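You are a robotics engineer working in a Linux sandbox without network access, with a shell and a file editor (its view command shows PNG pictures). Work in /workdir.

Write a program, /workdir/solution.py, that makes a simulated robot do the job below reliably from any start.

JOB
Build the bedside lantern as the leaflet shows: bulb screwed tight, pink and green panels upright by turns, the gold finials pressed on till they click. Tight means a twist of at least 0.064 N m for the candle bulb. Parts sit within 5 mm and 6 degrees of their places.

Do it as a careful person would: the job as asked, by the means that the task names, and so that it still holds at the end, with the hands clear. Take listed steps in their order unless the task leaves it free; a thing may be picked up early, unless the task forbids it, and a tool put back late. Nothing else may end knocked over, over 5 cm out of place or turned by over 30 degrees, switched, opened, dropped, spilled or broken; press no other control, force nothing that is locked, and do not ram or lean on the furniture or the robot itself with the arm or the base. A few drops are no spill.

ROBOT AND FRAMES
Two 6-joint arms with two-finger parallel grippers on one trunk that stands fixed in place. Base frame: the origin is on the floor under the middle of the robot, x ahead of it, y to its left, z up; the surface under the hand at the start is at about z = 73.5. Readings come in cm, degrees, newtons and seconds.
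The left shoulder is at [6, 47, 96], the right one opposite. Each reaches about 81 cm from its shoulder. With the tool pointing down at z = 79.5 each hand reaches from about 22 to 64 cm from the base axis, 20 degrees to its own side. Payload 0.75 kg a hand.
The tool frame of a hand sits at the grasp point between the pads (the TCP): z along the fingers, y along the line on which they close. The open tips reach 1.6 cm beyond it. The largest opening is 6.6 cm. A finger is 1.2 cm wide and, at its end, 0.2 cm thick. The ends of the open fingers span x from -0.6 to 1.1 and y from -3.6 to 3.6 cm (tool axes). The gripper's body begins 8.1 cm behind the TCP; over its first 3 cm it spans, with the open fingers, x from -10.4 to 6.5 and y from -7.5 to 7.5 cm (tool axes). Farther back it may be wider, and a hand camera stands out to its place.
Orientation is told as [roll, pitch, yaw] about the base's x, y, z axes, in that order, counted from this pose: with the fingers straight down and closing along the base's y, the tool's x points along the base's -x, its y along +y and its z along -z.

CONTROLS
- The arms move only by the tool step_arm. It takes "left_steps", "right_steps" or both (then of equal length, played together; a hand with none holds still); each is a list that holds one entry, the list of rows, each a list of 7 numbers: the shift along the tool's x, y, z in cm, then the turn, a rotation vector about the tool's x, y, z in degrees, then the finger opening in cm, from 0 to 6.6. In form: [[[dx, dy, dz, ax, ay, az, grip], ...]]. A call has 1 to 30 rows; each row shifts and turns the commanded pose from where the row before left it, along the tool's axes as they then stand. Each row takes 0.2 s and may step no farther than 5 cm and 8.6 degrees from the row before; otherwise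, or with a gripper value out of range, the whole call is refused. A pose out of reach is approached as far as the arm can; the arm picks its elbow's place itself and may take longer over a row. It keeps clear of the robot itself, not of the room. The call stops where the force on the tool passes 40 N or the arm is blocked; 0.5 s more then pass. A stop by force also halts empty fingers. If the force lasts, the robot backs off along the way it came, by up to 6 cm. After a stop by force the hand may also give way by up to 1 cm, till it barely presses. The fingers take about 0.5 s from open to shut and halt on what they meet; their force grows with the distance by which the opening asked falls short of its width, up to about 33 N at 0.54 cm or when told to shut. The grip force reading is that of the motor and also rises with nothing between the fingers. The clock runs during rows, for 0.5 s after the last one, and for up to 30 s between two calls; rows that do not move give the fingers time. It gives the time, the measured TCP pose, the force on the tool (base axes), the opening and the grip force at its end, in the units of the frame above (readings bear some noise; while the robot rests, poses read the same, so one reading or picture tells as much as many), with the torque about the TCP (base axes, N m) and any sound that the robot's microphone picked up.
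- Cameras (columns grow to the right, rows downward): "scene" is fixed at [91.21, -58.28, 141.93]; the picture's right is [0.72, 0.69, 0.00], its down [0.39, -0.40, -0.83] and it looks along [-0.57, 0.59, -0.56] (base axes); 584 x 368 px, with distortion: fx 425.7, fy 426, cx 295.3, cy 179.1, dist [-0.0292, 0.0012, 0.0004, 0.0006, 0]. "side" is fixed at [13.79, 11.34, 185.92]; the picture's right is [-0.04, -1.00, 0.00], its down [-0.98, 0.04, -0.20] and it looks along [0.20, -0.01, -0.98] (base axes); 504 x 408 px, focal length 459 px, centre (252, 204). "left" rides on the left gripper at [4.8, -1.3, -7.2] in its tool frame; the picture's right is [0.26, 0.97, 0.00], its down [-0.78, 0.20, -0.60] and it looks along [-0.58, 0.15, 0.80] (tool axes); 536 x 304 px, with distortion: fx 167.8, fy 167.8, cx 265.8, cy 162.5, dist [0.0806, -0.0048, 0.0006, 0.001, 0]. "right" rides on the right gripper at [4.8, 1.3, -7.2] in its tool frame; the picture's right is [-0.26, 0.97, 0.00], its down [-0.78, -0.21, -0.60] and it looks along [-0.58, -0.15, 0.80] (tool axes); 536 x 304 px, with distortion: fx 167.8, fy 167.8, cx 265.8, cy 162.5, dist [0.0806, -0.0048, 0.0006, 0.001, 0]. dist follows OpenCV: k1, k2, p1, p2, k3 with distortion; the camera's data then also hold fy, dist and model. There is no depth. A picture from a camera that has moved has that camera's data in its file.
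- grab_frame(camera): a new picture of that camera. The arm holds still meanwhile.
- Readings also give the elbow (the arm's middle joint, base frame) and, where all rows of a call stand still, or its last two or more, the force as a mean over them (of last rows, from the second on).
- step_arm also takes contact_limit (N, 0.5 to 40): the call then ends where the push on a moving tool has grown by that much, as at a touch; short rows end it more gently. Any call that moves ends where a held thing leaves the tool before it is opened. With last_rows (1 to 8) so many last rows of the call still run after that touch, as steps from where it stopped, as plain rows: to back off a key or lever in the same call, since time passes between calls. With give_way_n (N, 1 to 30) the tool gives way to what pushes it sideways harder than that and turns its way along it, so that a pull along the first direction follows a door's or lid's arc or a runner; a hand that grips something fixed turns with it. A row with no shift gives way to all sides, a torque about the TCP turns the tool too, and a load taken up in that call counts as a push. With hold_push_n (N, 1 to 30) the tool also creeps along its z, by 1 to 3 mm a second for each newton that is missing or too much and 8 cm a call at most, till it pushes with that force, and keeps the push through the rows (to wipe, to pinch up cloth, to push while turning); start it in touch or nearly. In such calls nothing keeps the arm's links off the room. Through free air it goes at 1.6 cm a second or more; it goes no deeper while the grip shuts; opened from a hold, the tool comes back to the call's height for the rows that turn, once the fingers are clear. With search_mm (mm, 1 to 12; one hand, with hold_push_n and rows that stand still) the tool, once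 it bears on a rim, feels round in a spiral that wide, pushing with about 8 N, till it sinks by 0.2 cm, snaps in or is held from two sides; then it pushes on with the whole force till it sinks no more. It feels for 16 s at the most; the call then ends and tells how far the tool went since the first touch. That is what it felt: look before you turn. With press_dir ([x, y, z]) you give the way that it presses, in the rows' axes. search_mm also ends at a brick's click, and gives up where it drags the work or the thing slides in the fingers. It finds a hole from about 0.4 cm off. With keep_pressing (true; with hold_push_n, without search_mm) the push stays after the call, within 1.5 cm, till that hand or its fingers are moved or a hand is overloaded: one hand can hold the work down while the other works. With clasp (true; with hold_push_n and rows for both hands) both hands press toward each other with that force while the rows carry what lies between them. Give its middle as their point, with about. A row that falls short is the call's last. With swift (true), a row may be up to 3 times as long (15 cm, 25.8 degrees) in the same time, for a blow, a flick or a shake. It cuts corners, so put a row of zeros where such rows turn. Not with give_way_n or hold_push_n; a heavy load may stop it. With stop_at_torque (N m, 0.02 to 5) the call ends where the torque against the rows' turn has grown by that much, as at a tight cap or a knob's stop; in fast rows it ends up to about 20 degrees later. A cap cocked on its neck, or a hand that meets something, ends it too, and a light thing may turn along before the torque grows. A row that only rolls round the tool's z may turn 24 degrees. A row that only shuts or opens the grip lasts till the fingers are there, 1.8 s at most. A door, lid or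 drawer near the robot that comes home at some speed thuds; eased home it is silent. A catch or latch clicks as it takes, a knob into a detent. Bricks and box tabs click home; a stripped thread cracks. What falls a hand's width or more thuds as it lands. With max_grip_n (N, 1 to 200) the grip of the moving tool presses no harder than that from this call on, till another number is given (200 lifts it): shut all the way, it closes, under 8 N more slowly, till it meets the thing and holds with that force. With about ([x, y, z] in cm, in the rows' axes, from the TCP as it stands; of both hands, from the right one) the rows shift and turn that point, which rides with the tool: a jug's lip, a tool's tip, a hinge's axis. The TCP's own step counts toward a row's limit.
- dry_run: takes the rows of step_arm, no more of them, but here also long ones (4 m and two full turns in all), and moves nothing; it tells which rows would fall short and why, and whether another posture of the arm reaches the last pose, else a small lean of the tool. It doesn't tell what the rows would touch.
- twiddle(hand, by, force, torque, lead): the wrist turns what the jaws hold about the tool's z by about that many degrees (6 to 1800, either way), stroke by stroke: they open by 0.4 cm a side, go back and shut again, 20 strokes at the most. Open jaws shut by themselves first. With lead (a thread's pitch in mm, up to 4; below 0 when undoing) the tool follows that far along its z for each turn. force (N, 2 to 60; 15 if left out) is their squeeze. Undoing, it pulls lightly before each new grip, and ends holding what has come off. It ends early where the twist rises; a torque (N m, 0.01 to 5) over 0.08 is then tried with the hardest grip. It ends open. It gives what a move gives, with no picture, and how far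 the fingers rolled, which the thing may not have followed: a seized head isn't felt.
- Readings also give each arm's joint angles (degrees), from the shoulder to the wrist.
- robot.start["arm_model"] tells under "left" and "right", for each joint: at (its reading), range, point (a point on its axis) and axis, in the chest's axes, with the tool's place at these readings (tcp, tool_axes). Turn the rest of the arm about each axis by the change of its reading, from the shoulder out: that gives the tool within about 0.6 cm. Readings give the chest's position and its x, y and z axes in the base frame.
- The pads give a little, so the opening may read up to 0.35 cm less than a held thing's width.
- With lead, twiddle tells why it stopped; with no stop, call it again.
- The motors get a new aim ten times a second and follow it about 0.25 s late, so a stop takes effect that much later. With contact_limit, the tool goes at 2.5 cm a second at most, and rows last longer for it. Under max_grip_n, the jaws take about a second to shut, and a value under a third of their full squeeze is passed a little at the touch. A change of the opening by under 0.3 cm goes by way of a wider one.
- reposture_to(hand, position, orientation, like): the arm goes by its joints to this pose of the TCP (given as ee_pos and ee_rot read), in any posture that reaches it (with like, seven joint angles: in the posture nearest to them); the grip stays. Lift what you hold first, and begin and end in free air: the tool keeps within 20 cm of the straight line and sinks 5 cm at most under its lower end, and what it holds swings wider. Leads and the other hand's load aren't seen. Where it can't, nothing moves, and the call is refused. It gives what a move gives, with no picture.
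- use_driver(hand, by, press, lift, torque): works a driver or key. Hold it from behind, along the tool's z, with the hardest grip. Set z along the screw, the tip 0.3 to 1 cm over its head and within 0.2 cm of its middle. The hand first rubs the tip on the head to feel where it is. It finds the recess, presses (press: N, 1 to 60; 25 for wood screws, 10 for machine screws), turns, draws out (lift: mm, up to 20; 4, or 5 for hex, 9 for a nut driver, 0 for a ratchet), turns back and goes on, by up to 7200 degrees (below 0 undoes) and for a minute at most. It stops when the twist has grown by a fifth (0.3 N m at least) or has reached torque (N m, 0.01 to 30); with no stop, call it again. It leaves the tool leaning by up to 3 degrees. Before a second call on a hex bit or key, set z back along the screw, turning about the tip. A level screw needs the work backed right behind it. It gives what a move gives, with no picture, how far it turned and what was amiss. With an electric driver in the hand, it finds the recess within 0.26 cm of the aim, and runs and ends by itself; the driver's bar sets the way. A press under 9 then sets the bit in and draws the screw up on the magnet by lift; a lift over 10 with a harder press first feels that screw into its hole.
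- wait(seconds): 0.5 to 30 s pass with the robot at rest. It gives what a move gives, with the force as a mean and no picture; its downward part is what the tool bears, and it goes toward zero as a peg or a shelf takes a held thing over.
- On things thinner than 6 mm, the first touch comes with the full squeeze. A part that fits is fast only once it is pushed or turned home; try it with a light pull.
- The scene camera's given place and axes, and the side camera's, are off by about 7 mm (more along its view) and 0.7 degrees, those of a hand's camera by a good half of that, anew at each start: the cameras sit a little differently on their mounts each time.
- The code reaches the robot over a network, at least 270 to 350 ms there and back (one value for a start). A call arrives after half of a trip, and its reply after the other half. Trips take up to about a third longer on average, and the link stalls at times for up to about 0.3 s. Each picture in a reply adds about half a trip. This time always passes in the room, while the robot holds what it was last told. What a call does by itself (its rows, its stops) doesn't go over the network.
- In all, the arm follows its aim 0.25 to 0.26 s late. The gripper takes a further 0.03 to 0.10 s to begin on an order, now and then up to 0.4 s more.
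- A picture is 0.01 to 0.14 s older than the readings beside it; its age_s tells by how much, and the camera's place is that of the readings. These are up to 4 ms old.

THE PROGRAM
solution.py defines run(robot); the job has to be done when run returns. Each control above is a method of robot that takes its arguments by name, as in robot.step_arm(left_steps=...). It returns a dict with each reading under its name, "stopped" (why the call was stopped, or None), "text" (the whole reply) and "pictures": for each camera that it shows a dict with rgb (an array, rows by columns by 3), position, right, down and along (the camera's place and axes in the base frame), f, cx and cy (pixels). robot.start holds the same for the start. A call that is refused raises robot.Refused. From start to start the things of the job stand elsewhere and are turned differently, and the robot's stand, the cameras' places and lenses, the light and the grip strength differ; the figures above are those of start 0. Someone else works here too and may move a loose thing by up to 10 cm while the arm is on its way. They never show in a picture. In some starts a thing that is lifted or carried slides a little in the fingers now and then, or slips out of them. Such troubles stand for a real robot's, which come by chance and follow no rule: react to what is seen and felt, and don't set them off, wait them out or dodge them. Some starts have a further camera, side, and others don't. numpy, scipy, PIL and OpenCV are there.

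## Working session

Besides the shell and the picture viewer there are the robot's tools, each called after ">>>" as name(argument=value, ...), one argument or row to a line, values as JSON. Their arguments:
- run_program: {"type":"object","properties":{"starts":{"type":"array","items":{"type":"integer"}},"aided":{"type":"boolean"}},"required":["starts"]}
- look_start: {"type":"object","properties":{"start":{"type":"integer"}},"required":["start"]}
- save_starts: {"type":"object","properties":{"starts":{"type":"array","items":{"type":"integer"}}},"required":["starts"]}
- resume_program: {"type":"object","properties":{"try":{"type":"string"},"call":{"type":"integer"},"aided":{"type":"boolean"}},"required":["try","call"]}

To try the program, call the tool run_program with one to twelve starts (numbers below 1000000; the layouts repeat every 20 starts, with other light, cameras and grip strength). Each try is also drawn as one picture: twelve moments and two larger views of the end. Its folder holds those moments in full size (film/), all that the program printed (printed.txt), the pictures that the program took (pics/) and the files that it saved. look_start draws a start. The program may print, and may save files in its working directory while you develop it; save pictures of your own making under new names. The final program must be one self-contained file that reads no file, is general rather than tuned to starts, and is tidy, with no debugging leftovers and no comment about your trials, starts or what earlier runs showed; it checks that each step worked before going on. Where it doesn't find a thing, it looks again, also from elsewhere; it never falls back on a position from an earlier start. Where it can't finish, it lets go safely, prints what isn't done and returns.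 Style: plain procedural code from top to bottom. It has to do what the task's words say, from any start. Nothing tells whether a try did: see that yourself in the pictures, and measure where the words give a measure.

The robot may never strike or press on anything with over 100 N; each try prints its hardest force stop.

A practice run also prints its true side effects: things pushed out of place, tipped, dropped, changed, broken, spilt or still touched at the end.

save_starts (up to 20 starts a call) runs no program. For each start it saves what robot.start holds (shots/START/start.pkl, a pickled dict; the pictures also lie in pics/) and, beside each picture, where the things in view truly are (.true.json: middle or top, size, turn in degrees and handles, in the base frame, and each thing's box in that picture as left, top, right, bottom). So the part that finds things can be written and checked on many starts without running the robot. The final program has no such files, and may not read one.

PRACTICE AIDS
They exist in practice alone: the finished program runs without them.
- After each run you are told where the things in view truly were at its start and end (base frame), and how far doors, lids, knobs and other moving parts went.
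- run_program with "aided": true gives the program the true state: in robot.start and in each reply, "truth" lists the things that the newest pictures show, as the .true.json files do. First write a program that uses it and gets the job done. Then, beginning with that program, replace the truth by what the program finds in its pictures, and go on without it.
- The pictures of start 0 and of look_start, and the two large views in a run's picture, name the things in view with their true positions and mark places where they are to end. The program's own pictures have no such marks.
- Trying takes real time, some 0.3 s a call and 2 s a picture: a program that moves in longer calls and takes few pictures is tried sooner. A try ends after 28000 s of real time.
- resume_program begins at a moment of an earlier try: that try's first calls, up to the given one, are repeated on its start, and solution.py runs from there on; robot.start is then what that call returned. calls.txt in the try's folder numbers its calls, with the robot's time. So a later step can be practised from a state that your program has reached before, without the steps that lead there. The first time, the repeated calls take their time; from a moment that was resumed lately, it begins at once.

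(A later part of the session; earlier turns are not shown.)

```bash
cd /workdir; cat src/p6.py
```

```text
# ---------------------------------------------------------------- choosing grasps

LIFT = shift(z=2.7)     # takes any part out of its seat
WIDTH = {"base": 2.68, "bulb": 3.54, "post": 1.4, "pink": 0.42, "green": 0.42, "crown": 2.3, "finial": 1.8}
DEPTH = {"base": 0.6, "bulb": 1.2, "post": 2.0, "pink": 1.5, "green": 1.5, "crown": 2.3, "finial": 1.2}
SYMMETRY = {"base": 20, "bulb": 20, "post": 20, "pink": 180, "green": 180, "crown": 60, "finial": 20}
GLASS_GRIP = 20


def grasps(height, beyond, tilts, turns=(0,)):
    """Tool poses in a part's frame: the pads meet its axis at this height, so far beyond the TCP."""
    return [shift(z=height) @ spin(angle) @ pitch(-tilt) @ DOWN @ shift(-0.1, 0, -beyond)
            for tilt in tilts for angle in turns]


GRASPS = {"base": grasps(4.5, 0.7, (0, 15, 28, 40)),
          "bulb": grasps(5.0, 0.5, (0, 15, 28, 40, 50)),
          "post": grasps(12, 0.7, (0, 10, 20, 30, 40)) + grasps(12, 1.3, (50, 60)),
          "pink": grasps(13, 0.7, (0, 10, -10, 20, -20, 28)),
          "green": grasps(13, 0.7, (0, 10, -10, 20, -20, 28)),
          "crown": grasps(3.2, 0.3, (0, 15, 28, 40), (0, 30)),
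          "finial": grasps(1.15, 0.9, (0, 15, 28, 40, -15, -28, -40)) + grasps(1.15, 1.2, (48, 58, -48, -58))}
ACROSS = (90, -90, -108, -122, -135)     # tilts that only serve to lay a lying part down again, turned another way
SIDE_GRASPS = {"bulb": grasps(5.0, 0.5, ACROSS), "post": grasps(8, 1.3, ACROSS), "finial": grasps(1.15, 1.2, ACROSS)}


def kind_of(name):
    return name.split()[0]


def gape(kind):
    return WIDTH[kind] + 1.6


def strain(side, pose):
    """How awkward this pose is for an arm."""
    if not reachable(side, pose):
        return np.inf
    _, _, _, roll, bend, twist = joints_for(side, pose) / DEG
    return ((max(0, stretch(side, pose) - 56) / 4) ** 2 + (roll / 70) ** 2 + (twist / 200) ** 2
            + (max(0, 30 - bend) / 15) ** 2 + (8 * pose[2, 1]) ** 2)


def best_turn(side, kind, pose, grasp, cloud, bound=np.inf):
    """Of the turns that leave a part looking the same, the one that is easiest to handle at this pose.

    Gives the cost and the turn."""
    turns, best = turned(0, 360, SYMMETRY[kind]), (bound, None)
    strains = [max(strain(side, pose @ each @ grasp), strain(side, LIFT @ pose @ each @ grasp)) for each in turns]
    floor = min(ground(pose[:3, 3]), lowest(pose, [(kind, np.eye(4))]))
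    for k in np.argsort(strains):
        cost, hand = strains[k], pose @ turns[k] @ grasp
        if cost >= best[0] - 0.05:
            break
        room = clearance(side, hand, outfit(gape(kind)), cloud)
        cost += max(0, 1 - room) ** 2 + 20 * max(0, 0.15 - min(room, lowest(hand, outfit(0)) - floor))
        if cost < best[0]:
            cost += way_up(side, LIFT @ hand, outfit(WIDTH[kind], (kind, inverse(grasp))), cloud)[0]
        if cost < best[0]:
            best = cost, turns[k]
    return best if best[1] is not None else (np.inf, None)


def seat_pose(seat):
    return pose_of(seat[0]) @ seat[1]


def offset_from(name, seat):
    """Where a part's foot is, seen from a seat with z upward, and by how many degrees it leans from it."""
    relative = inverse(seat_pose(seat)) @ pose_of(name)
    foot = seat[1][:3, :3] @ relative[:3, 3] if lies(seat[1]) else relative[:3, 3]
    return foot, np.arccos(min(1, relative[2, 2])) / DEG


def occupant(seat):
    return next((name for name in bodies() if kind_of(name) in WIDTH and not carrier(name) and name != seat[0]
                 and length(offset_from(name, seat)[0] * [1, 1, 0.7]) < 1.4), None)


def best_move(kind, sources, seat, bound=12):
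    """The easiest way to take one of the sources (name -> pose) to a seat: cost, side, name and grasp."""
    best, cloud = (bound, None, None, None), obstacles(occupant(seat), "base" * (kind == "base"))
    clouds = {name: obstacles(name) for name in sources}
    for grasp, side in itertools.product((SIDE_GRASPS if lies(seat[1]) else GRASPS)[kind], SIDES):
        cost = 1.5 * (1 + grasp[2, 2])
        near = [name for name, pose in sources.items() if length(pose[:3, 3] - SHOULDER[side]) < 82]
        if near and cost < best[0]:
            cost += best_turn(side, kind, seat_pose(seat), grasp, cloud, best[0] - cost)[0]
        for name in near:
            if cost < best[0] - 0.05:
                more, each = best_turn(side, kind, sources[name], grasp, clouds[name], best[0] - cost)
                if each is not None:
                    best = cost + more, side, name, each @ grasp
    return best


def next_move(names, seat, relays):
    """Side, part, grasp and seat of the next move toward filling a seat, by way of a relay if need be."""
    kind, sources = kind_of(names[0]), {name: pose_of(name) for name in names}
    best = *best_move(kind, sources, seat), seat
    for relay in relays:
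        if best[0] > 2.5:
            onward = 2 + best_move(kind, {"": seat_pose(relay)}, seat, best[0] - 2)[0]
            if onward < best[0]:
                cost, *move = best_move(kind, sources, relay, best[0] - onward)
                if move[0]:
                    best = onward + cost, *move, relay
    note("plan", best[0], best[1], best[2], "relay" * (best[4] is not seat), best[1] and np.arccos(-best[3][2, 2]) / DEG)
    if best[1] is None:
        raise Trouble(f"there is no way to bring the {names[0]} to its place")
    return best[1:]


def floor_plan(*ignored):
    """Where things stand on the table, seen from above, as a tree to search."""
    cloud = obstacles(*ignored)
    return KDTree(cloud[(cloud[:, 2] > MAT_TOP + 0.1) & (cloud[:, 2] < SAFE_HEIGHT), :2])


def free_spots(margin, room, count, *ignored):
    """Seats on the mat, well apart, with this much room round them: those nearest to both arms."""
    half = MAT_HALF[0] - margin
    spots = np.array([[x, y, 0] for x in np.arange(-half, half, 1.5) for y in range(-30, 31)])
    world = apply(pose_of("mat"), spots)[:, :2]
    cost = np.maximum(*(length(world - SHOULDER[side][:2]) for side in SIDES))
    cost[floor_plan(*ignored).query(world)[0] < room] = np.inf
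    seats = []
    while len(seats) < count and cost.min() < np.inf:
        seats.append(("mat", shift(*spots[np.argmin(cost)])))
        cost[length(spots - spots[np.argmin(cost)]) < 4] = np.inf
    return seats


# ---------------------------------------------------------------- picking and placing

NUDGES = [(0, 0), (0, 0), (0, 0.22), (0, -0.22), (0.2, 0), (-0.2, 0), (0, 0), (0.15, 0.35), (-0.15, -0.35)]
SKEW = 20       # degrees by which a panel is turned out of line while it passes the posts and their sockets
PAPER = np.array([[[x, 0, z] for z in np.linspace(5, 12.6, 39)] for x in np.linspace(-2.2, 2.2, 23)])
SLIPS = np.array([(0, 0), *itertools.product(np.arange(-0.5, 1.4, 0.1), range(-14, 15))])    # cm down, degrees swung


def doubt(name):
    """The spread by which a thing may have shifted unseen."""
    if carrier(name):
        return np.array([0.35, 0, 0.5, 3, 5, 3] if name == "crown" else [0.35, 0, 0.5, 0, 5, 0])
    lean = 2 * (kind_of(name) in HOLDERS)
    return np.array([0.5, 0.5, 0, lean, lean, 8] if loose(name) else [0.15, 0.15, 0.4, 3, 3, 2])


def refit(name, pictures, slides=(0,), leeway=1.0):
    """Fits a thing anew, as if it had shifted or slid down so far.  Keeps a clearly better fit, and tells if so."""
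    before = snapshot()
    best = max(0.5, agreement([name], pictures)[1] + 0.12), before
    for slide in slides:
        things[name] = {**things[name], "pose": things[name]["pose"] @ shift(z=-slide)}
        loosen(name, leeway * doubt(name))
        for picture in pictures:
            learn_from(picture, [name])
        share = agreement([name], pictures)[1]
        note("again", name, best[0] - 0.12, share, known["mean"][things[name]["slot"]] - before[0][things[name]["slot"]], slide)
        if share >= best[0]:
            best = share, snapshot()
        go_back(before)
    go_back(best[1])
    return best[1] is not before


def hold(side, name, pose):
    """Enters a part as held in this pose, told in the tool frame."""
    spread = [0.08, 0.04, 0.08, 2, 2, 2] if name == "crown" else [0.08, 0.04, 0.08, 0.4, 0.8, 0.5]
    declare(name, spread, kind_of(name), side, pose, 0.7 * Z)


def paper_view(name, picture):
    """How the hand's own camera sees a held panel: the points of its paper, and how well it sees each."""
    side = picture["camera"]
    eye, pose = pose_of(side + " camera"), pose_of(name)
    origin = apply(inverse(pose), eye[:3, 3])
    paper = PAPER + 0.21 * Y * np.sign(origin[1])
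    others = {other: pose_of(other) for other in bodies() if other != name}
    weight = project(picture, eye, apply(pose, paper))[1] / length(paper - origin) ** 3
    for aside in ring_of(0.2, 0, 4):
        weight *= cast(eye[:3, 3], apply(pose, paper + aside).reshape(-1, 3), others)[0].reshape(weight.shape) > 1
    shade = cv2.GaussianBlur(np.log(picture["rgb"][..., 1] + np.float32(12)), (0, 0), 1)
    return {"held": load_of(side)[1], "seen": inverse(eye) @ pose, "paper": paper, "weight": weight, "shade": shade,
            "slip": 0}


def follow_print(name, picture):
    """Compares the print on a held panel with its first picture, and so follows how it slips between the pads."""
    side, now = picture["camera"], paper_view(name, picture)
    first = arms[side]["print"] = arms[side]["print"] or now
    weight, pads = first["weight"] * (now["weight"] > 0) + 1e-12, apply(inverse(first["held"]), 0.9 * Z)

    def print_in(view, slip):
        patch = sample(view["shade"], project(picture, inverse(first["seen"] @ slip), first["paper"])[0])
        patch = patch - cv2.blur(patch, (9, 9), borderType=cv2.BORDER_REPLICATE)
        return unit(((patch - np.average(patch, weights=weight)) * np.sqrt(weight)).ravel())

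    slips = [shift(*pads) @ pitch(swing) @ shift(*-pads - slide * Z) for slide, swing in SLIPS]
    scores = [print_in(now, slip) for slip in slips] @ print_in(first, slips[0]) - 0.01 * abs(SLIPS[:, 1])
    note("print", name, scores[first["slip"]], scores.max(), SLIPS[np.argmax(scores)])
    if scores.max() > max(0.45, scores[first["slip"]] + 0.15):
        first["slip"] = np.argmax(scores)
        hold(side, name, first["held"] @ slips[first["slip"]])


def inspect(robot, side, *names, free=True):
    """Looks, also with a hand that watches the base, and makes sure that things are where they are taken to be."""
    names = [name for name in names if name not in (None, "mat")]
    for name in names:
        loosen(name, doubt(name) * (0.03 if carrier(name) else 0.1))
    cameras = [OTHER[side]] * ("base" in names and arms[OTHER[side]]["watching"]) + [side]
    pictures = [look(robot, camera, free) for camera in cameras]
    note("inspect", *["%s %.0f/%.2f" % (name, *picture["match"].get(name, (0, 0))) for name in names for picture in pictures])
    for name in names:
        matches = np.array([picture["match"].get(member, (0, 0)) for picture in pictures for member in family(name)])
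        due, met = matches[:, 0].sum(), matches.prod(1).sum()
        if carrier(name) and kind_of(name) in PANELS:      # seen edge-on or from afar, its outline only tells a slide
            follow_print(name, pictures[-1])
            if met < 0.8 * due:
                refit(name, pictures, (0.5, 1), 0.15)
            continue
        if due < 8 or met > due * (0.8 if carrier(name) else 0.55) or (name == "bulb" and "base" in names):
            continue
        slid = carrier(name) and kind_of(name) != "finial" and (met < 0.3 * due or not holding(side, kind_of(name)))
        if refit(name, pictures, range(5 if slid else 1)) or carrier(name) or (due < 30 and not loose(name)):
            continue
        if met < 0.3 * due / (1 + known["faint"].count(name)):
            known["faint"].append(name)
            raise Trouble(f"the {name} isn't where it was")
    return pictures


def reach_for(robot, side, name, grasp):
    """Brings the open hand round a part, from above and in stages, looking at each."""
    kind, planned, pictures = kind_of(name), pose_of(name) @ grasp, []
    parts = outfit(gape(kind))
    make_room(robot, OTHER[side], pose_of(name)[:3, 3])
    cross(robot, side, way_up(side, planned, parts, obstacles())[1][-1], gape(kind))
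    for stage in range(5):
        pictures += inspect(robot, side, name)
        if kind == "finial" and loose(name) and stage == 1:
            try_rests(name, pictures, 0.06)
        goal = pose_of(name) @ grasp
        if length(rotation_of(inverse(planned) @ goal)) > 20 * DEG or stretch(side, goal) > REACH + 0.5:
            raise Trouble(f"the {name} doesn't lie as it seemed")
        miss = (inverse(goal) @ pose_of(side))[:3, 3]
        note("at", name, miss)
        if length(miss) < 0.25 or stage == 4:
            break
        path = way_up(side, goal, parts, obstacles())[1] if stage == 0 else [goal]
        follow(robot, side, path[:1:-1] or path[-1:], 1.2 if stage else 2.4)


def empty(side):
    return arms[side]["opening"] < 0.2


def holding(side, kind):
    """Whether the fingers stand as they should on a part of this kind."""
    return 0.72 * WIDTH[kind] - 0.1 < arms[side]["opening"] < WIDTH[kind] + 0.3


def shut(robot, side, name):
    kind = kind_of(name)
    set_grip(robot, side, 0, max_grip_n=GLASS_GRIP if kind == "bulb" else 200)
    note("opening", arms[side]["opening"])
    if not holding(side, kind):
        set_grip(robot, side, gape(kind))
        raise Trouble(f"the fingers missed the {name}")


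def open_up(robot, side, kind):
    """Eases the push, then opens the fingers."""
    arm = arms[side]
    arm["way"] = np.zeros(6)
    rows = rows_to(side, command_for(side, arm["angles"]))
    arm["grip"] = gape(kind)
    play(robot, side, rows + [[0, 0, 0, 0, 0, 0, arm["grip"]]])


def check_load(robot, side, *others, free=True):
    name = arms[side]["held"]
    if empty(side):
        raise Trouble(f"the {name} has slipped out of the fingers")
    inspect(robot, side, name, *others, free=free)


def take(robot, side, name, grasp):
    """Grips a part.  The pads centre it and square it up between them."""
    kind, parent = kind_of(name), things[name]["parent"]
    reach_for(robot, side, name, grasp)
    shut(robot, side, name)
    arms[side].update(held=name, origin=(parent, inverse(pose_of(parent)) @ pose_of(name)), print=None)
    miss = inverse(pose_of(side)) @ pose_of(name) @ grasp
    held = shift(*miss[:3, 3] * [1, 0, 1]) @ turn(rotation_of(miss) * [0, 1, kind not in PANELS]) @ inverse(grasp)
    hold(side, name, held)


def pick(robot, side, name, grasp):
    take(robot, side, name, grasp)
    follow(robot, side, [LIFT @ pose_of(side)], 1.2)
    check_load(robot, side)
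    note("held", known["mean"][things[name]["slot"]])


def hand_at(side, target, height, skew=0):
    """Tool pose that has the held part at this height over a target pose."""
    return shift(z=height) @ target @ spin(skew) @ inverse(load_of(side)[1])


def bring(robot, side, seat):
    """Carries the held part to just over a seat.  Gives the seat, turned as the part is."""
    arm, name = arms[side], arms[side]["held"]
    kind = kind_of(name)
    if seat[0] == "base":
        watch(robot, OTHER[side])
    else:
        make_room(robot, OTHER[side], seat_pose(seat)[:3, 3])
    for stage in range(2):
        load, cloud = load_of(side), obstacles()
        each = best_turn(side, kind, seat_pose(seat), inverse(load[1]), cloud)[1]
        if each is None:
            known["goal"] = arm["origin"]
            raise Trouble(f"the {name} can't be brought to its place as it is held")
        hands = {skew: hand_at(side, seat_pose(seat) @ each, LIFT[2, 3], skew)
                 for skew in ((SKEW, -SKEW) if kind in PANELS else (0,))}
        arm["skew"] = min(hands, key=lambda skew: (strain(side, hands[skew]), stretch(side, hands[skew])))
        path = way_up(side, hands[arm["skew"]], outfit(WIDTH[kind], load), cloud)[1]
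        if stage == 0 or abs(joints_for(side, path[-1]) - arm["angles"]).max() > 10 * DEG:
            cross(robot, side, path[-1])
        if stage == 1:
            follow(robot, side, path[:1:-1] or path[-1:], 2.4)
        check_load(robot, side, seat[0])
    return seat[0], seat[1] @ each


def hover(robot, side, seat):
    """Brings the held part from above to just over a seat, and checks it there."""
    name, skew = arms[side]["held"], arms[side]["skew"]
    height = DEPTH[kind_of(name)] + (1.0 if skew else 0.6)
    for _ in range(3):
        heights = [height + 0.8] * int(offset_from(name, seat)[0][2] < height + 0.4) + [height]
        follow(robot, side, [hand_at(side, seat_pose(seat), each, skew) for each in heights], 0.9)
        check_load(robot, side, seat[0])
        foot = offset_from(name, seat)[0]
        note("hover", foot, offset_from(name, seat)[1], known["mean"][things[name]["slot"]])
        if length(foot[:2]) < 0.35 and foot[2] > height - 0.45:
            break


def square_up(robot, side, seat):
    """Takes a skewed panel down between two sockets and wiggles it into line; their round sides centre it.

    Gives the shift of the aim that keeps the panel right over the slot."""
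    def path(*steps):
        return [hand_at(side, seat_pose(seat) @ shift(*trim + along * X), 1.65, share * arms[side]["skew"])
                for share, along in steps]

    def miss():
        return offset_from(arms[side]["held"], seat)[0] * [1, 1, 0]

    trim = np.zeros(3)
    follow(robot, side, path((1, 0), (0.3, 0)), 0.7)
    note("skewed", offset_from(arms[side]["held"], seat)[0], arms[side]["force"])
    trim -= 0.6 * miss()
    follow(robot, side, path((0.1, 0.25), (0, -0.25), (0, 0)), 0.25, True)
    for _ in range(3):
        if abs(miss()[1]) < 0.11:
            break
        note("trim", offset_from(arms[side]["held"], seat)[0])
        trim -= 0.7 * miss()
        follow(robot, side, path((0, 0)), 0.25, True)
    note("square", offset_from(arms[side]["held"], seat)[0], arms[side]["force"])
    return trim


def lower(robot, side, seat, trim):
    """Lowers the held part in short steps, so that it can only bear lightly on a rim.  Tells if it went in."""
    name = arms[side]["held"]
    depth = DEPTH[kind_of(name)]
    height = depth - 0.4
    for k in itertools.count():
        follow(robot, side, [hand_at(side, seat_pose(seat) @ shift(*trim), height)], 0.5, k > 0 or trim.any())
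        foot = offset_from(name, seat)[0]
        lag = max(0, foot[2] - height)
        note("lower", height, foot, arms[side]["force"])
        if known["snapped"] or height < 0 or lag > 0.55:
            return known["snapped"] or (foot[2] < min(0.8, depth - 0.5) and length(foot[:2]) < 0.55)
        height = -0.2 - lag if foot[2] < depth - 0.6 else height - (0.3 if foot[2] > depth - 0.15 else 0.6)


def press_home(robot, side):
    """Pushes the held finial on ever harder, till it snaps.  Tells whether it did."""
    for force in (7, 12, 17, 22):
        if not known["snapped"]:
            push(robot, side, force, pose_of(arms[side]["held"])[:3, 3])
            note("press", pose_of(arms[side]["held"])[:3, 3], arms[side]["force"])
    return known["snapped"]


def insert(robot, side, seat):
    """Sets the held part into a seat.  Whenever it lands on the rim, it is looked at and tried anew.

    A finial that twice goes onto its pin without snapping stays there, to be pressed with a better grip."""
    name, entries = arms[side]["held"], 0
    for nudge in NUDGES:
        nudge = apply(spin(heading(pose_of(side)[:3, 1]) - 90), [*nudge, 0])
        nudged = seat[0], shift(*nudge @ pose_of(seat[0])[:3, :3]) @ seat[1]
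        hover(robot, side, nudged)
        trim = square_up(robot, side, nudged) if arms[side]["skew"] else np.zeros(3)
        known["snapped"] = False
        if lower(robot, side, nudged, trim):
            entries += 1
            if seat[0] != "crown" or press_home(robot, side) or entries == 2:
                return
        loosen(name, doubt(name) * [0.15, 0.2, 0.15, 0.2, 0.25, 0.2])
    known["goal"] = arms[side]["origin"]
    raise Trouble(f"the {name} doesn't go into its place")


def let_go(robot, side, seat):
    """Leaves the held part resting in a seat, takes the hand up and looks at the part."""
    name = arms[side]["held"]
    free, sunk = seat[0] in (None, "mat"), 0.05 if kind_of(name) in PANELS else 0.25
    pose = shift(*(inverse(pose_of(seat[0])) @ pose_of(name) - seat[1])[:2, 3] * free) @ seat[1]
    spread = [0.2, 0.2, 0.02, 0, 0, 2] if free else [0.06, 0.06, sunk, 1.5, 1.5, 1.5]
    declare(name, spread, kind_of(name), seat[0], pose)
    arms[side]["held"] = None
    open_up(robot, side, kind_of(name))
    if seat[0] == "crown" and known["snapped"]:
        known["done"].add(name)
    inspect(robot, side, name, seat[0], free=False)
    rise(robot, side)
    inspect(robot, side, name, seat[0])
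    note("placed", name, *offset_from(name, seat))


def place(robot, side, seat):
    seat = bring(robot, side, seat)
    insert(robot, side, seat)
    let_go(robot, side, seat)


def press_again(robot, side, name, grasp, seat):
    """Presses home a finial that sits loose on its pin.  It is never pulled, as that could lift the crown."""
    known["snapped"] = False
    take(robot, side, name, grasp)
    press_home(robot, side)
    let_go(robot, side, (seat[0], seat[1] @ spin(heading((inverse(seat_pose(seat)) @ pose_of(name))[:3, 0]))))
```

```bash
cd /workdir; cat src/p1.py src/p2.py; cat fk2.py; cat t9.py; cat rp.py
```

```text
"""Builds the bedside lantern: bulb, posts, pink panels, green panels, crown, finials.

Lengths are in cm and poses are 4 x 4 matrices in the robot's base frame.  One Kalman filter
holds the poses of all things and the errors of the arms and cameras; every picture corrects it
by matching the outlines of solid models to the colour edges that it shows.
"""
import itertools
import re

import cv2
import numpy as np
from scipy.spatial import ConvexHull, KDTree
from scipy.spatial.transform import Rotation

# ---------------------------------------------------------------- poses

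X, Y, Z = np.eye(3)
DEG = np.pi / 180


def shift(x=0.0, y=0.0, z=0.0):
    pose = np.eye(4)
    pose[:3, 3] = x, y, z
    return pose


def turn(vector):
    """Pose that turns by a rotation vector given in radians."""
    pose = np.eye(4)
    pose[:3, :3] = cv2.Rodrigues(np.asarray(vector, float))[0]
    return pose


def spin(degrees):
    return turn(Z * degrees * DEG)


def pitch(degrees):
    return turn(Y * degrees * DEG)


def inverse(pose):
    return np.linalg.inv(pose)


def apply(pose, points):
    return np.asarray(points, float) @ pose[:3, :3].T + pose[:3, 3]


def rotation_of(pose):
    return Rotation.from_matrix(pose[:3, :3]).as_rotvec()


def heading(vector):
    return np.arctan2(vector[1], vector[0]) / DEG


def length(vectors):
    return np.linalg.norm(vectors, axis=-1)


def unit(vectors):
    return vectors / (length(vectors)[..., None] + 1e-12)


# ---------------------------------------------------------------- arms

SIDES = ("left", "right")
OTHER = {"left": "right", "right": "left"}
SIGN = {"left": -1, "right": 1}
SHOULDER = {"left": np.array([6.0, 47, 96]), "right": np.array([6.0, -47, 96])}
LINKS = np.array([[0, 0, 0], [5.955, 0, 30], [0, 0, 30], [0, 0, 0], [0, 0, 0], [0, 0, 20]])
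LINK_MASS = np.array([0, 0.8, 0.7, 0, 0, 0.9])
DOWN = np.diag([-1.0, 1, -1, 1])


def chain(side, angles):
    """Tool pose at these joint angles, each joint's twist, and the weight that turns each joint."""
    pose, axes, points = shift(*SHOULDER[side]), [], []
    for angle, axis, link in zip(angles, [Z * SIGN[side], Y, Y, Z * SIGN[side], Y, Z * SIGN[side]], LINKS):
        axes.append(pose[:3, :3] @ axis)
        points.append(pose[:3, 3])
        pose = pose @ turn(axis * angle) @ shift(*link)
    axes, points = np.array(axes), np.array(points)
    middles = (points + np.vstack([points[1:], pose[:3, 3]])) / 2
    levers = np.array([LINK_MASS[k:] @ (middles[k:] - points[k]) for k in range(6)])
    load = (np.cross(levers, -Z) * axes).sum(1) / 100
    return pose, np.hstack([np.cross(points, axes), axes]).T, load


def joints_for(side, pose):
    """Joint angles that put the tool at this pose, elbow up."""
    upper, fore, bend = length(LINKS[1]), LINKS[2, 2], np.arctan2(LINKS[1, 0], LINKS[1, 2])
    wrist = apply(pose, -LINKS[5]) - SHOULDER[side]
    reach = length(wrist)
    rise = np.arccos(np.clip((upper ** 2 + reach ** 2 - fore ** 2) / (2 * upper * reach), -1, 1))
    elbow = np.arccos(np.clip((reach ** 2 - upper ** 2 - fore ** 2) / (2 * upper * fore), -1, 1)) + bend
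    waist, lift = heading(wrist) * DEG, np.arccos(wrist[2] / reach) - rise - bend
    rest = (turn(Z * waist) @ turn(Y * (lift + elbow))).T @ pose
    roll, twist = np.arctan2(rest[1, 2], rest[0, 2]), np.arctan2(rest[2, 1], -rest[2, 0])
    sign = SIGN[side]
    return np.array([sign * waist, lift, elbow, sign * roll, np.arccos(np.clip(rest[2, 2], -1, 1)), sign * twist])


def read_pose(reply, side):
    pose = shift(*reply[side + "_ee_pos"])
    pose[:3, :3] = Rotation.from_euler("xyz", reply[side + "_ee_rot"], degrees=True).as_matrix()
    return pose @ DOWN


# ---------------------------------------------------------------- shapes

COLOURS = {"red": (115, 25, 22), "teal": (85, 100, 93), "wood": (175, 135, 80), "cream": (195, 170, 110),
           "gold": (115, 85, 20), "white": (140, 135, 127), "pink": (150, 110, 108), "green": (120, 125, 75),
           "steel": (80, 88, 82), "maroon": (45, 13, 12), "black": (12, 12, 11), "other": (110, 105, 95)}
COLOUR_INDEX = {name: k for k, name in enumerate(COLOURS)}
CHROMA = np.array([[1, -1, 0], [0, 1, -1], [0.12, 0.12, 0.12]], np.float32)


def chroma_of(rgb):
    """Warmth, yellowness and lightness of colours, and how golden they are whatever the light."""
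    warm, yellow, light = np.moveaxis(rgb @ CHROMA.T, -1, 0)
    golden = (yellow - 0.5 * warm) / (light / CHROMA[2, 0] + 30)
    return np.stack([warm, yellow, light, 600 * np.clip(golden, 0.02, 0.19)], -1).astype(np.float32)


PALETTE = chroma_of(np.array(list(COLOURS.values())))

PANELS = ("pink", "green")
HOLDERS = {"post": "cup", "pink": "stand", "green": "stand"}
MAT_TOP, TABLE_TOP = 74.4, 73.5
MAT_HALF = np.array([15.1, 42.6])
RING = 8.0
CORNERS = [spin(60 * k) @ shift(RING) for k in range(6)]
SLOTS = [spin(60 * k + 30) @ shift(RING * np.cos(30 * DEG)) @ spin(90) for k in range(6)]


def solid(colour, points, traced=True):
    """A convex piece: its faces, and samples of its edges with the normals of the two faces at each."""
    hull = ConvexHull(points)
    samples = []
    for face, (corners, neighbours) in enumerate(zip(hull.simplices, hull.neighbors)):
        for k, other in enumerate(neighbours):
            normals = hull.equations[[face, other], :3]
            if face < other and normals[0] @ normals[1] < 0.99999:
                start, end = points[np.delete(corners, k)]
                count = int(length(end - start) / 0.6) + 1
                step = (end - start) / count
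                along = start + (np.arange(count)[:, None] + 0.5) * step
                samples.append(np.hstack([along, np.tile([*step, *normals.ravel()], (count, 1))]))
    return {"colour": COLOUR_INDEX[colour], "faces": np.unique(hull.equations.round(6), axis=0),
            "edges": np.vstack(samples) if traced else np.zeros((0, 12)), "points": points,
            "cloud": np.vstack([points, np.vstack(samples)[:, :3]])}


def lathe(colour, profile, at=np.eye(4), sides=20, traced=True):
    angles = np.arange(sides) * 2 * np.pi / sides
    points = [[radius * np.cos(a), radius * np.sin(a), z] for radius, z in profile for a in angles]
    return solid(colour, apply(at, points), traced)


def block(colour, half_x, half_y, low, high, at=np.eye(4), traced=True):
    corners = list(itertools.product((-half_x, half_x), (-half_y, half_y), (low, high)))
    return solid(colour, apply(at, corners), traced)


def finger(sign):
    """A finger, with its pad in the plane y = 0."""
    tip = np.array([[0.682, 0.06, 1.835], [-0.262, 0.002, 1.667], [1.441, 1.781, -2], [-1.591, 0.373, -2],
                    [1.441, 0.373, -2], [-0.8, 1.781, -2]])
    profile = (0.5, -2), (1.8, -2), (2.7, -3), (3.4, -6), (0.5, -6)
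    root = np.array([[x, y, z] for x in (-1.8, 1.7) for y, z in profile])
    return [solid("black", tip * [1, sign, 1]), solid("black", root * [1, sign, 1], False)]


def panel(colour):
    return [block("red", 2.93, 0.21, 0, 13.5),
            *[block(colour, 2.5, 0.005, 1.2, 12.9, shift(0, y)) for y in (-0.21, 0.21)]]


def shape(solids):
    points = np.vstack([piece["points"] for piece in solids])
    cloud = np.vstack([piece["cloud"] for piece in solids])
    cloud = cloud[np.unique((cloud / 0.5).round(), axis=0, return_index=True)[1]]
    return {"solids": solids, "edges": np.vstack([piece["edges"] for piece in solids]),
            "piece": np.concatenate([np.full(len(piece["edges"]), k) for k, piece in enumerate(solids)]),
            "points": points, "cloud": cloud, "low": points.min(0), "high": points.max(0)}


SHAPES = {kind: shape(solids) for kind, solids in {
    "mat": [block("teal", *MAT_HALF, -0.01, 0), block("cream", *(MAT_HALF + 1), -0.9, -0.01, traced=False),
            block("wood", *(MAT_HALF + [5, 20]), -2, -0.9, traced=False)],
    "base": [lathe("red", [(10.33, 0), (10.33, 1.86), (10.17, 2)], sides=6),
             lathe("white", [(1.34, 2), (1.34, 5.4)]), lathe("white", [(1.61, 2), (1.61, 3.3)]),
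             *[lathe("red", [(0.92, 2), (0.92, 3.97)], corner) for corner in CORNERS],
             *[block("red", 3.1, 0.8, 2, 3.4, slot) for slot in SLOTS]],
    "crown": [*[piece for colour, low, high in (("maroon", 0, -0.01), ("red", 1, 0)) for piece in (
                  *[lathe(colour, [(1.1, 1.05 * low), (1.1, 1.06 + high)], corner) for corner in CORNERS],
                  *[block(colour, 3.3, 0.59, 0.96 * low, 0.97 + high, slot) for slot in SLOTS],
                  *[block(colour, 7.2, 0.29, 0.17 + 0.64 * low, 0.82 + high, spin(60 * k)) for k in range(3)])],
              lathe("maroon", [(1.21, 0), (1.21, 1.05)]), lathe("maroon", [(0.87, 1), (0.87, 2.9)]),
              lathe("red", [(0.87, 2.9), (1.2, 3.17), (0.61, 3.85)])],
    "post": [lathe("red", [(0.42, 0), (0.42, 2)]), lathe("red", [(0.7, 1.96), (0.7, 13.76)]),
             lathe("red", [(0.32, 13.5), (0.32, 15.63), (0.08, 16.06)]),
             lathe("gold", [(0.73, 2.7), (0.73, 3.05)]), lathe("gold", [(0.73, 12.65), (0.73, 13.03)])],
    "cup": [lathe("wood", [(1.06, 0), (1.06, 1.6)])],
    "pink": panel("pink"),
    "green": panel("green"),
    "stand": [block("wood", 2.47, 0.86, 0, 1.32)],
    "finial": [lathe("gold", [(0.84, 0), (0.84, 1.15)]),
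               lathe("gold", [(0.78, 1.15), (0.92, 1.42), (0.74, 1.85), (0.44, 2.13), (0.1, 2.38)])],
    "bulb": [lathe("steel", [(0.62, 0), (0.62, 2.2)]),
             lathe("white", [(0.97, 2.2), (1.77, 4.2), (1.77, 5.8), (0.81, 8.2), (0.1, 8.85)])],
    "ring": [lathe("wood", [(1.45, 0), (1.45, 1.4)])],
    "hand": [block("black", 2.6, 7.5, -12, -8.1), block("black", 3.2, 3.2, -24, -12),
             block("black", 2.2, 2.8, -11, -7, shift(4.4)), block("black", 4.2, 2.6, -16, -9, shift(-6.3))],
    "forearm": [block("black", 3, 3, -30, 2)],
    "finger-": finger(-1),
    "finger+": finger(1),
}.items()}


from fake import *
import fake
def setup2(seed):
    g=np.random.default_rng(seed); robot=Fake(3); set_up(robot.start)
    ext=lambda a,b: a+(b-a)*g.beta(.5,.5)
    M=shift(ext(33,50),ext(-6,12.5),MAT_TOP)@spin(g.uniform(-2.5,2.5)); declare('mat',[0]*6,'mat',None,M); T=M@shift(-42.4,0,-MAT_TOP); c={}
    for t in truth(3):
        k=KIND[t['name']]; c[k]=c.get(k,0)+1; name=NAMES[k][c[k]-1]; P=T@shift(*t['centre'][:2],MAT_TOP)@spin(t['yaw'])
        if k=='base' and g.random()<.5: P=shift(g.uniform(0,7),g.uniform(-1.5,1))@P@spin(g.uniform(0,60))
        if k=='crown' and g.random()<.5: P=shift(g.uniform(-2,9),g.uniform(-2,0))@P@spin(g.uniform(0,60))
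        if k!='finial': declare(name,[0]*6,k,None,P)
        if k in HOLDERS: declare('holder of '+name,[0]*6,HOLDERS[k],None,P)
    declare('ring',[0]*6,'ring',None,M@shift(14,-5))
    def free(p,r):
        c=obstacles(); c=c[(c[:,2]>MAT_TOP+.05)&(c[:,2]<MAT_TOP+5)]; return KDTree(c[:,:2]).query(p[:2])[0]>r
    while not free(p:=apply(M,[ext(5,16),g.uniform(-18,2),0]),2.6): pass
    declare('bulb',[0]*6,'bulb',None,shift(*p))
    for k,(x,y) in enumerate([(-13,-35.5),(-7.5,-35.5),(-2,-35.5),(-13,-40),(-7.5,-40),(3,-38)]):
        while True:
            d=g.uniform(0,14)*np.array([np.cos(a:=g.uniform(0,7)),np.sin(a)]); q=np.array([x+d[0],y+d[1],0]); p=apply(M,q); rest=np.eye(4)
            e=abs(q[:2])-(MAT_HALF+1)
            if -.2<e.max()<.9:
                ax=int(np.argmax(e)); q[ax]=np.sign(q[ax])*(MAT_HALF[ax]+1+g.uniform(1.3,2.2)); p=apply(M,q); rest=spin(heading(np.eye(3)[ax]*np.sign(q[ax]))+g.uniform(-10,10))@RESTS['finial'][1][0]
            if free(p,2.2) and p[0]>18.5: break
        declare(f'finial {k+1}',[0]*6,'finial',None,shift(*p[:2],float(ground(p)))@rest)
    for k in SIDES: resume_control(robot,k)
    return robot
if __name__=='__main__':
  for n in range(*map(int,sys.argv[1:])):
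    robot=setup2(n); plans=[]; t=time.time()
    dev.note=lambda *a: plans.append('%s%s%s%.0f/%.1f'%((a[2] or '-')[0].upper(),(a[3] or '--')[:2],a[4][:1].upper(),a[5] or 0,a[1])) if a[0]=='plan' and (a[1]>3.5 or a[4]) else plans.append('DRAWN %s %.1f'%(a[2][:2],a[3])) if a[0]=='drawn' else None
    print(n,'mat',pose_of('mat')[:2,3].round(),'base',pose_of('base')[:2,3].round(),'bulb',pose_of('bulb')[:2,3].round(),'lying',[(*pose_of(f)[:2,3].round().tolist(),round(heading(pose_of(f)[:3,2]))) for f in NAMES['finial'] if lies(pose_of(f))])
    try: survey(robot,0); build(robot); wind_up(robot); assert not not_done()
    except Trouble as e: print('   TROUBLE',e,[(f,pose_of(f)[:2,3].round()) for f in NAMES['finial'] if loose(f)][:3])
    print('   ',' '.join(plans),'| %.0f s cpu %.0f'%(robot.t,time.time()-t),flush=True)
from rp import *
import copy,sys,pickle
R=Replay('runs/029_start268',int(sys.argv[1])); S={}
def nt(*a):
    if a[0] not in('find','paper','rests','held','at','lower'): print(R.k,*[('%.2f'%x if isinstance(x,(float,np.floating)) else x) for x in a])
dev.note=nt; dev.checkpoint=lambda:None
ST=[240]*4+[125,2]; dev.stroke=lambda r,s: ST.pop(0)
dev.square_up=lambda *a: np.zeros(3)
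dev.lower=lambda *a: True
_l=dev.look
def lk(robot,side,free=True):
    p=_l(robot,side,free); S[R.k]=(side,known['mean'].copy(),np.diag(known['cov']).copy(),copy.deepcopy(things),copy.deepcopy(arms))
    if present('base') and R.k>30: print('    ',R.k,side[0],'base',pose_of('base')[:2,3],'%.0f'%heading(pose_of('base')[:3,0]),np.array(p['match'].get('base',(0,0))))
    return p
dev.look=lk
try: run(R)
except Done as e: print('done',e)
pickle.dump(S,open('S268.pkl','wb'))
# pictures of a clean (unrecorded) try, matched to its calls
import json,glob,cv2,numpy as np
def try_pics(folder):
    calls=[(int(l.split()[0]),float(l.split()[1]),l.split()[3]) for l in open(folder+'/calls.txt')]
    fs=sorted(glob.glob(folder+'/pics/*.png'),key=lambda f:int(f.split('/')[-1].split('_')[0])); fs=[f for f in fs if '/000_' not in f]
    return {c[0]:(c[1],f) for c,f in zip([c for c in calls if c[2]=='grab_frame'],fs)},calls
def read_pic(f):
    j=json.load(open(f[:-4]+'.json')); j['rgb']=cv2.imread(f)[...,::-1].copy(); return j,f[:-4].split('_')[-1]
from dev import *
import dev
class Done(Exception): pass
class Replay:
    class Refused(Exception): pass
    def __init__(s,folder,last=10**9):
        s.P,s.calls=try_pics(folder); s.k=0; s.last=last; s.op={k:6.6 for k in SIDES}; s.pics={}
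        pics={f[:-4].split('_')[-1]:read_pic(f)[0] for f in glob.glob(folder+'/pics/000_*.png')}
        ref=rlog(23,160)[0]['out']; s.mount={k:inverse(read_pose(ref,k))@camera_pose(ref['pictures'][k]) for k in SIDES}
        s.T={k:s.hand(pics[k],k) for k in SIDES}; s.start={**s.reply(),'pictures':pics}
    def hand(s,j,k):
        T=camera_pose(j)@inverse(s.mount[k]); T[:3,:3]=Rotation.from_matrix(T[:3,:3]).as_matrix(); return T
    def reply(s):
        r=dict(stopped=None,text='',time=0)
        for k in SIDES:
            T=s.T[k]; r[k+'_ee_pos']=T[:3,3]; r[k+'_ee_rot']=Rotation.from_matrix((T@DOWN)[:3,:3]).as_euler('xyz',degrees=True)
            r[k+'_opening']=s.op[k]; r[k+'_contact_force']=[0,0,0]; r[k+'_moment']=[0,0,0]
        return r
    def nxt(s): return min(i for i in s.P if i>s.k)
    def reposture_to(s,**kw): return s.reply()
    def step_arm(s,**kw):
        k='left' if 'left_steps' in kw else 'right'; rows=kw[k+'_steps'][0]
        if rows[-1][6]>0: s.op[k]=rows[-1][6]
        elif 'max_grip_n' in kw:
            T=pose_of(k); n=min([n for n in bodies() if kind_of(n) in WIDTH],key=lambda n:min(length((pose_of(n)@g)[:3,3]-T[:3,3]) for g in GRASPS[kind_of(n)])); s.op[k]={'bulb':3.29,'crown':2.02,'finial':1.73,'post':1.3,'base':2.56}.get(kind_of(n),.39)
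        if 'max_grip_n' not in kw:
            for i in sorted(i for i in s.P if i>s.k)[:2]:
                if s.P[i][1].endswith(k+'.png'): s.T[k]=s.hand(read_pic(s.P[i][1])[0],k); break
            else: s.T[k]=chain(k,arms[k]['aim'])[0] if arms[k]['aim'] is not None else s.T[k]
        return s.reply()
    def grab_frame(s,camera):
        s.k=s.nxt()
        if s.k>s.last: raise Done()
        j,c=read_pic(s.P[s.k][1])
        if c!=camera: raise Done('out of step at %d'%s.k)
        s.T[c]=s.hand(j,c); take_readings(s.reply()); return {'pictures':{c:j}}
```

```bash
cd /workdir; cat runs/029_start268/printed.txt; sed -n 28,75p runs/029_start268/calls.txt | cut -c1-200; timeout 500 python t9.py 130 2>&1 | cut -c1-170 | tail -90
```

```text
Trouble: the base isn't where it was.
Trouble: the green 3 isn't where it was.
Trouble: there is no way to bring the green 1 to its place.
Trouble: there is no way to bring the green 1 to its place.
Trouble: there is no way to bring the green 1 to its place.
Trouble: there is no way to bring the green 1 to its place.
Trouble: there is no way to bring the green 1 to its place.
Trouble: there is no way to bring the green 1 to its place.
Trouble: there is no way to bring the green 1 to its place.
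Trouble: there is no way to bring the green 1 to its place.
Trouble: there is no way to bring the green 1 to its place.
Trouble: there is no way to bring the green 1 to its place.
Not done: green, crown, finial.
28 43.6 s grab_frame
29 45.8 s step_arm
30 46.1 s grab_frame
31 71.5 s step_arm
32 75.9 s step_arm
33 76.2 s grab_frame
34 79.2 s step_arm
35 79.5 s grab_frame
36 82.7 s step_arm
37 85.2 s step_arm
38 85.6 s grab_frame
39 87.5 s step_arm
40 87.8 s grab_frame
41 90.1 s step_arm
42 90.4 s grab_frame
43 92.5 s step_arm
44 92.8 s grab_frame
45 98.0 s step_arm
46 98.4 s grab_frame
47 101.5 s step_arm
48 101.8 s grab_frame
49 103.9 s step_arm
50 104.2 s grab_frame
51 105.7 s step_arm
52 108.5 s step_arm
53 110.2 s step_arm
54 111.4 s step_arm
55 111.7 s grab_frame
56 115.2 s step_arm
57 115.5 s grab_frame
58 118.3 s step_arm
59 118.6 s grab_frame
60 121.4 s step_arm
61 121.7 s grab_frame
62 123.8 s step_arm
63 124.1 s grab_frame
64 125.9 s step_arm
65 127.9 s step_arm
66 128.3 s grab_frame
67 131.5 s step_arm
68 134.6 s step_arm
69 137.1 s step_arm
70 137.4 s grab_frame
71 138.1 s grab_frame
72 140.9 s step_arm
73 141.2 s grab_frame
74 141.8 s grab_frame
75 144.3 s step_arm
30 missing []
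30 plan 0.06 right base  15.00
     33 r base [49.09 -4.85] 57 [80.46  0.99]
33 inspect base 80/0.99
     35 r base [49.13 -4.81] 57 [98.47  0.06]
35 inspect base 98/0.06
35 again base 0.38 0.10 [ 0.09 -0.   -0.    0.    0.   -2.2 ] 0
35 TROUBLE the base isn't where it was
Trouble: the base isn't where it was.
     38 r base [49.13 -4.81] 57 [72.88  0.05]
     40 r base [49.13 -4.82] 57 [79.73  0.03]
     42 r base [49.12 -4.82] 57 [100.38   0.06]
     44 r base [49.12 -4.82] 57 [75.88  0.09]
44 again base 0.38 0.23 [ 0.89 -0.09 -0.    0.    0.    3.08] 0
44 poor base 327.08 0.06
44 gone base
44 missing []
44 plan 0.31 right base  28.00
     46 r base [52.61 -0.47] 60 [39.49  1.  ]
46 inspect base 39/1.00
     48 r base [52.65 -0.46] 60 [96.04  0.97]
48 inspect base 96/0.97
     50 r base [52.67 -0.45] 60 [81.12  0.94]
50 inspect base 81/0.94
50 opening 2.56
     55 r base [49.43 -2.13] 50 [78.69  0.96]
55 inspect base 79/0.96
     57 r base [49.38 -2.14] 50 [46.  1.]
57 inspect base 46/1.00
57 drawn [49.38 -2.14 74.38] [-6 -1  0] 61.59
57 plan 0.33 right bulb  15.00
     59 r base [49.37 -2.14] 50 [95.94  0.99]
59 inspect bulb 19/1.00
     61 r base [49.38 -2.14] 50 [36.5   0.94]
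61 inspect bulb 39/0.80
     63 r base [49.38 -2.13] 50 [18.    0.94]
63 inspect bulb 30/0.75
63 opening 3.29
     66 r base [49.38 -2.13] 51 [50.4   0.81]
66 inspect bulb 26/0.64
66 again bulb 0.54 0.58 [ 0.08 -0.   -0.15  0.01 -1.74 -0.01] 0
     70 l base [49.41 -2.15] 50 [56.09  0.95]
     71 r base [49.38 -2.16] 50 [61.73  1.  ]
71 inspect bulb 1/0.78 bulb 21/0.60 base 56/0.95 base 62/1.00
     73 l base [49.42 -2.17] 50 [56.13  0.91]
     74 r base [49.4  -2.13] 50 [80.78  1.  ]
74 inspect bulb 3/0.71 bulb 36/0.40 base 56/0.91 base 81/1.00
     76 l base [49.43 -2.16] 50 [52.57  0.96]
     77 r base [49.42 -2.13] 50 [75.26  0.99]
77 inspect bulb 10/0.44 bulb 37/0.28 base 53/0.96 base 75/0.99
77 hover [ 0.02 -0.06  1.8 ] 0.24 [-0.03  0.01  0.02  0.27 -0.15 -0.19]
     82 l base [49.42 -2.16] 50 [48.98  0.96]
     83 r base [49.41 -2.14] 50 [71.17  0.97]
83 inspect bulb 7/0.59 bulb 24/0.65 base 49/0.96 base 71/0.97
     85 l base [49.41 -2.16] 50 [50.5   0.95]
     86 r base [49.39 -2.17] 50 [57.1  1. ]
86 inspect bulb 13/0.67 bulb 18/0.92 base 50/0.95 base 57/1.00
86 placed bulb [-0.    0.   -0.07] 0.15
86 sits [('bulb', array([ 0.  ,  0.  , -0.07]), np.float64(0.15338252405547753))]
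     88 r base [49.38 -2.15] 50 [85.06  1.  ]
88 inspect bulb 14/1.00
     90 r base [49.38 -2.14] 50 [77.92  1.  ]
90 inspect bulb 28/0.90
     92 r base [49.38 -2.13] 50 [66.34  0.98]
92 inspect bulb 33/0.85
92 opening 3.29
     99 l base [49.29 -2.2 ] 51 [48.38  0.94]
     100 r base [49.19 -2.14] 51 [66.75  0.97]
100 inspect bulb 10/0.74 bulb 32/0.88 base 48/0.94 base 67/0.97
100 bulb [ 0.02  0.03 -0.36] 0.67 [49.19 -2.14] 51.03
100 opening 3.29
     108 l base [49.07 -2.32] 51 [45.29  0.98]
     109 r base [48.98 -2.27] 52 [68.97  0.98]
109 inspect bulb 8/0.74 bulb 31/0.79 base 45/0.98 base 69/0.98
109 bulb [ 0.02  0.05 -0.55] 0.89 [48.98 -2.27] 51.75
109 opening 3.29
     117 l base [48.82 -2.43] 53 [41.27  0.95]
     118 r base [48.76 -2.38] 53 [68.62  0.95]
118 inspect bulb 8/0.86 bulb 31/0.87 base 41/0.95 base 69/0.95
118 bulb [ 0.03  0.05 -0.74] 0.95 [48.76 -2.38] 52.82
118 opening 3.29
     126 l base [48.54 -2.56] 53 [42.23  0.97]
     127 r base [48.49 -2.55] 53 [68.65  0.95]
127 inspect bulb 7/0.79 bulb 32/0.81 base 42/0.97 base 69/0.95
127 bulb [ 0.03  0.07 -0.94] 0.99 [48.49 -2.55] 53.35
127 opening 3.29
done 
```

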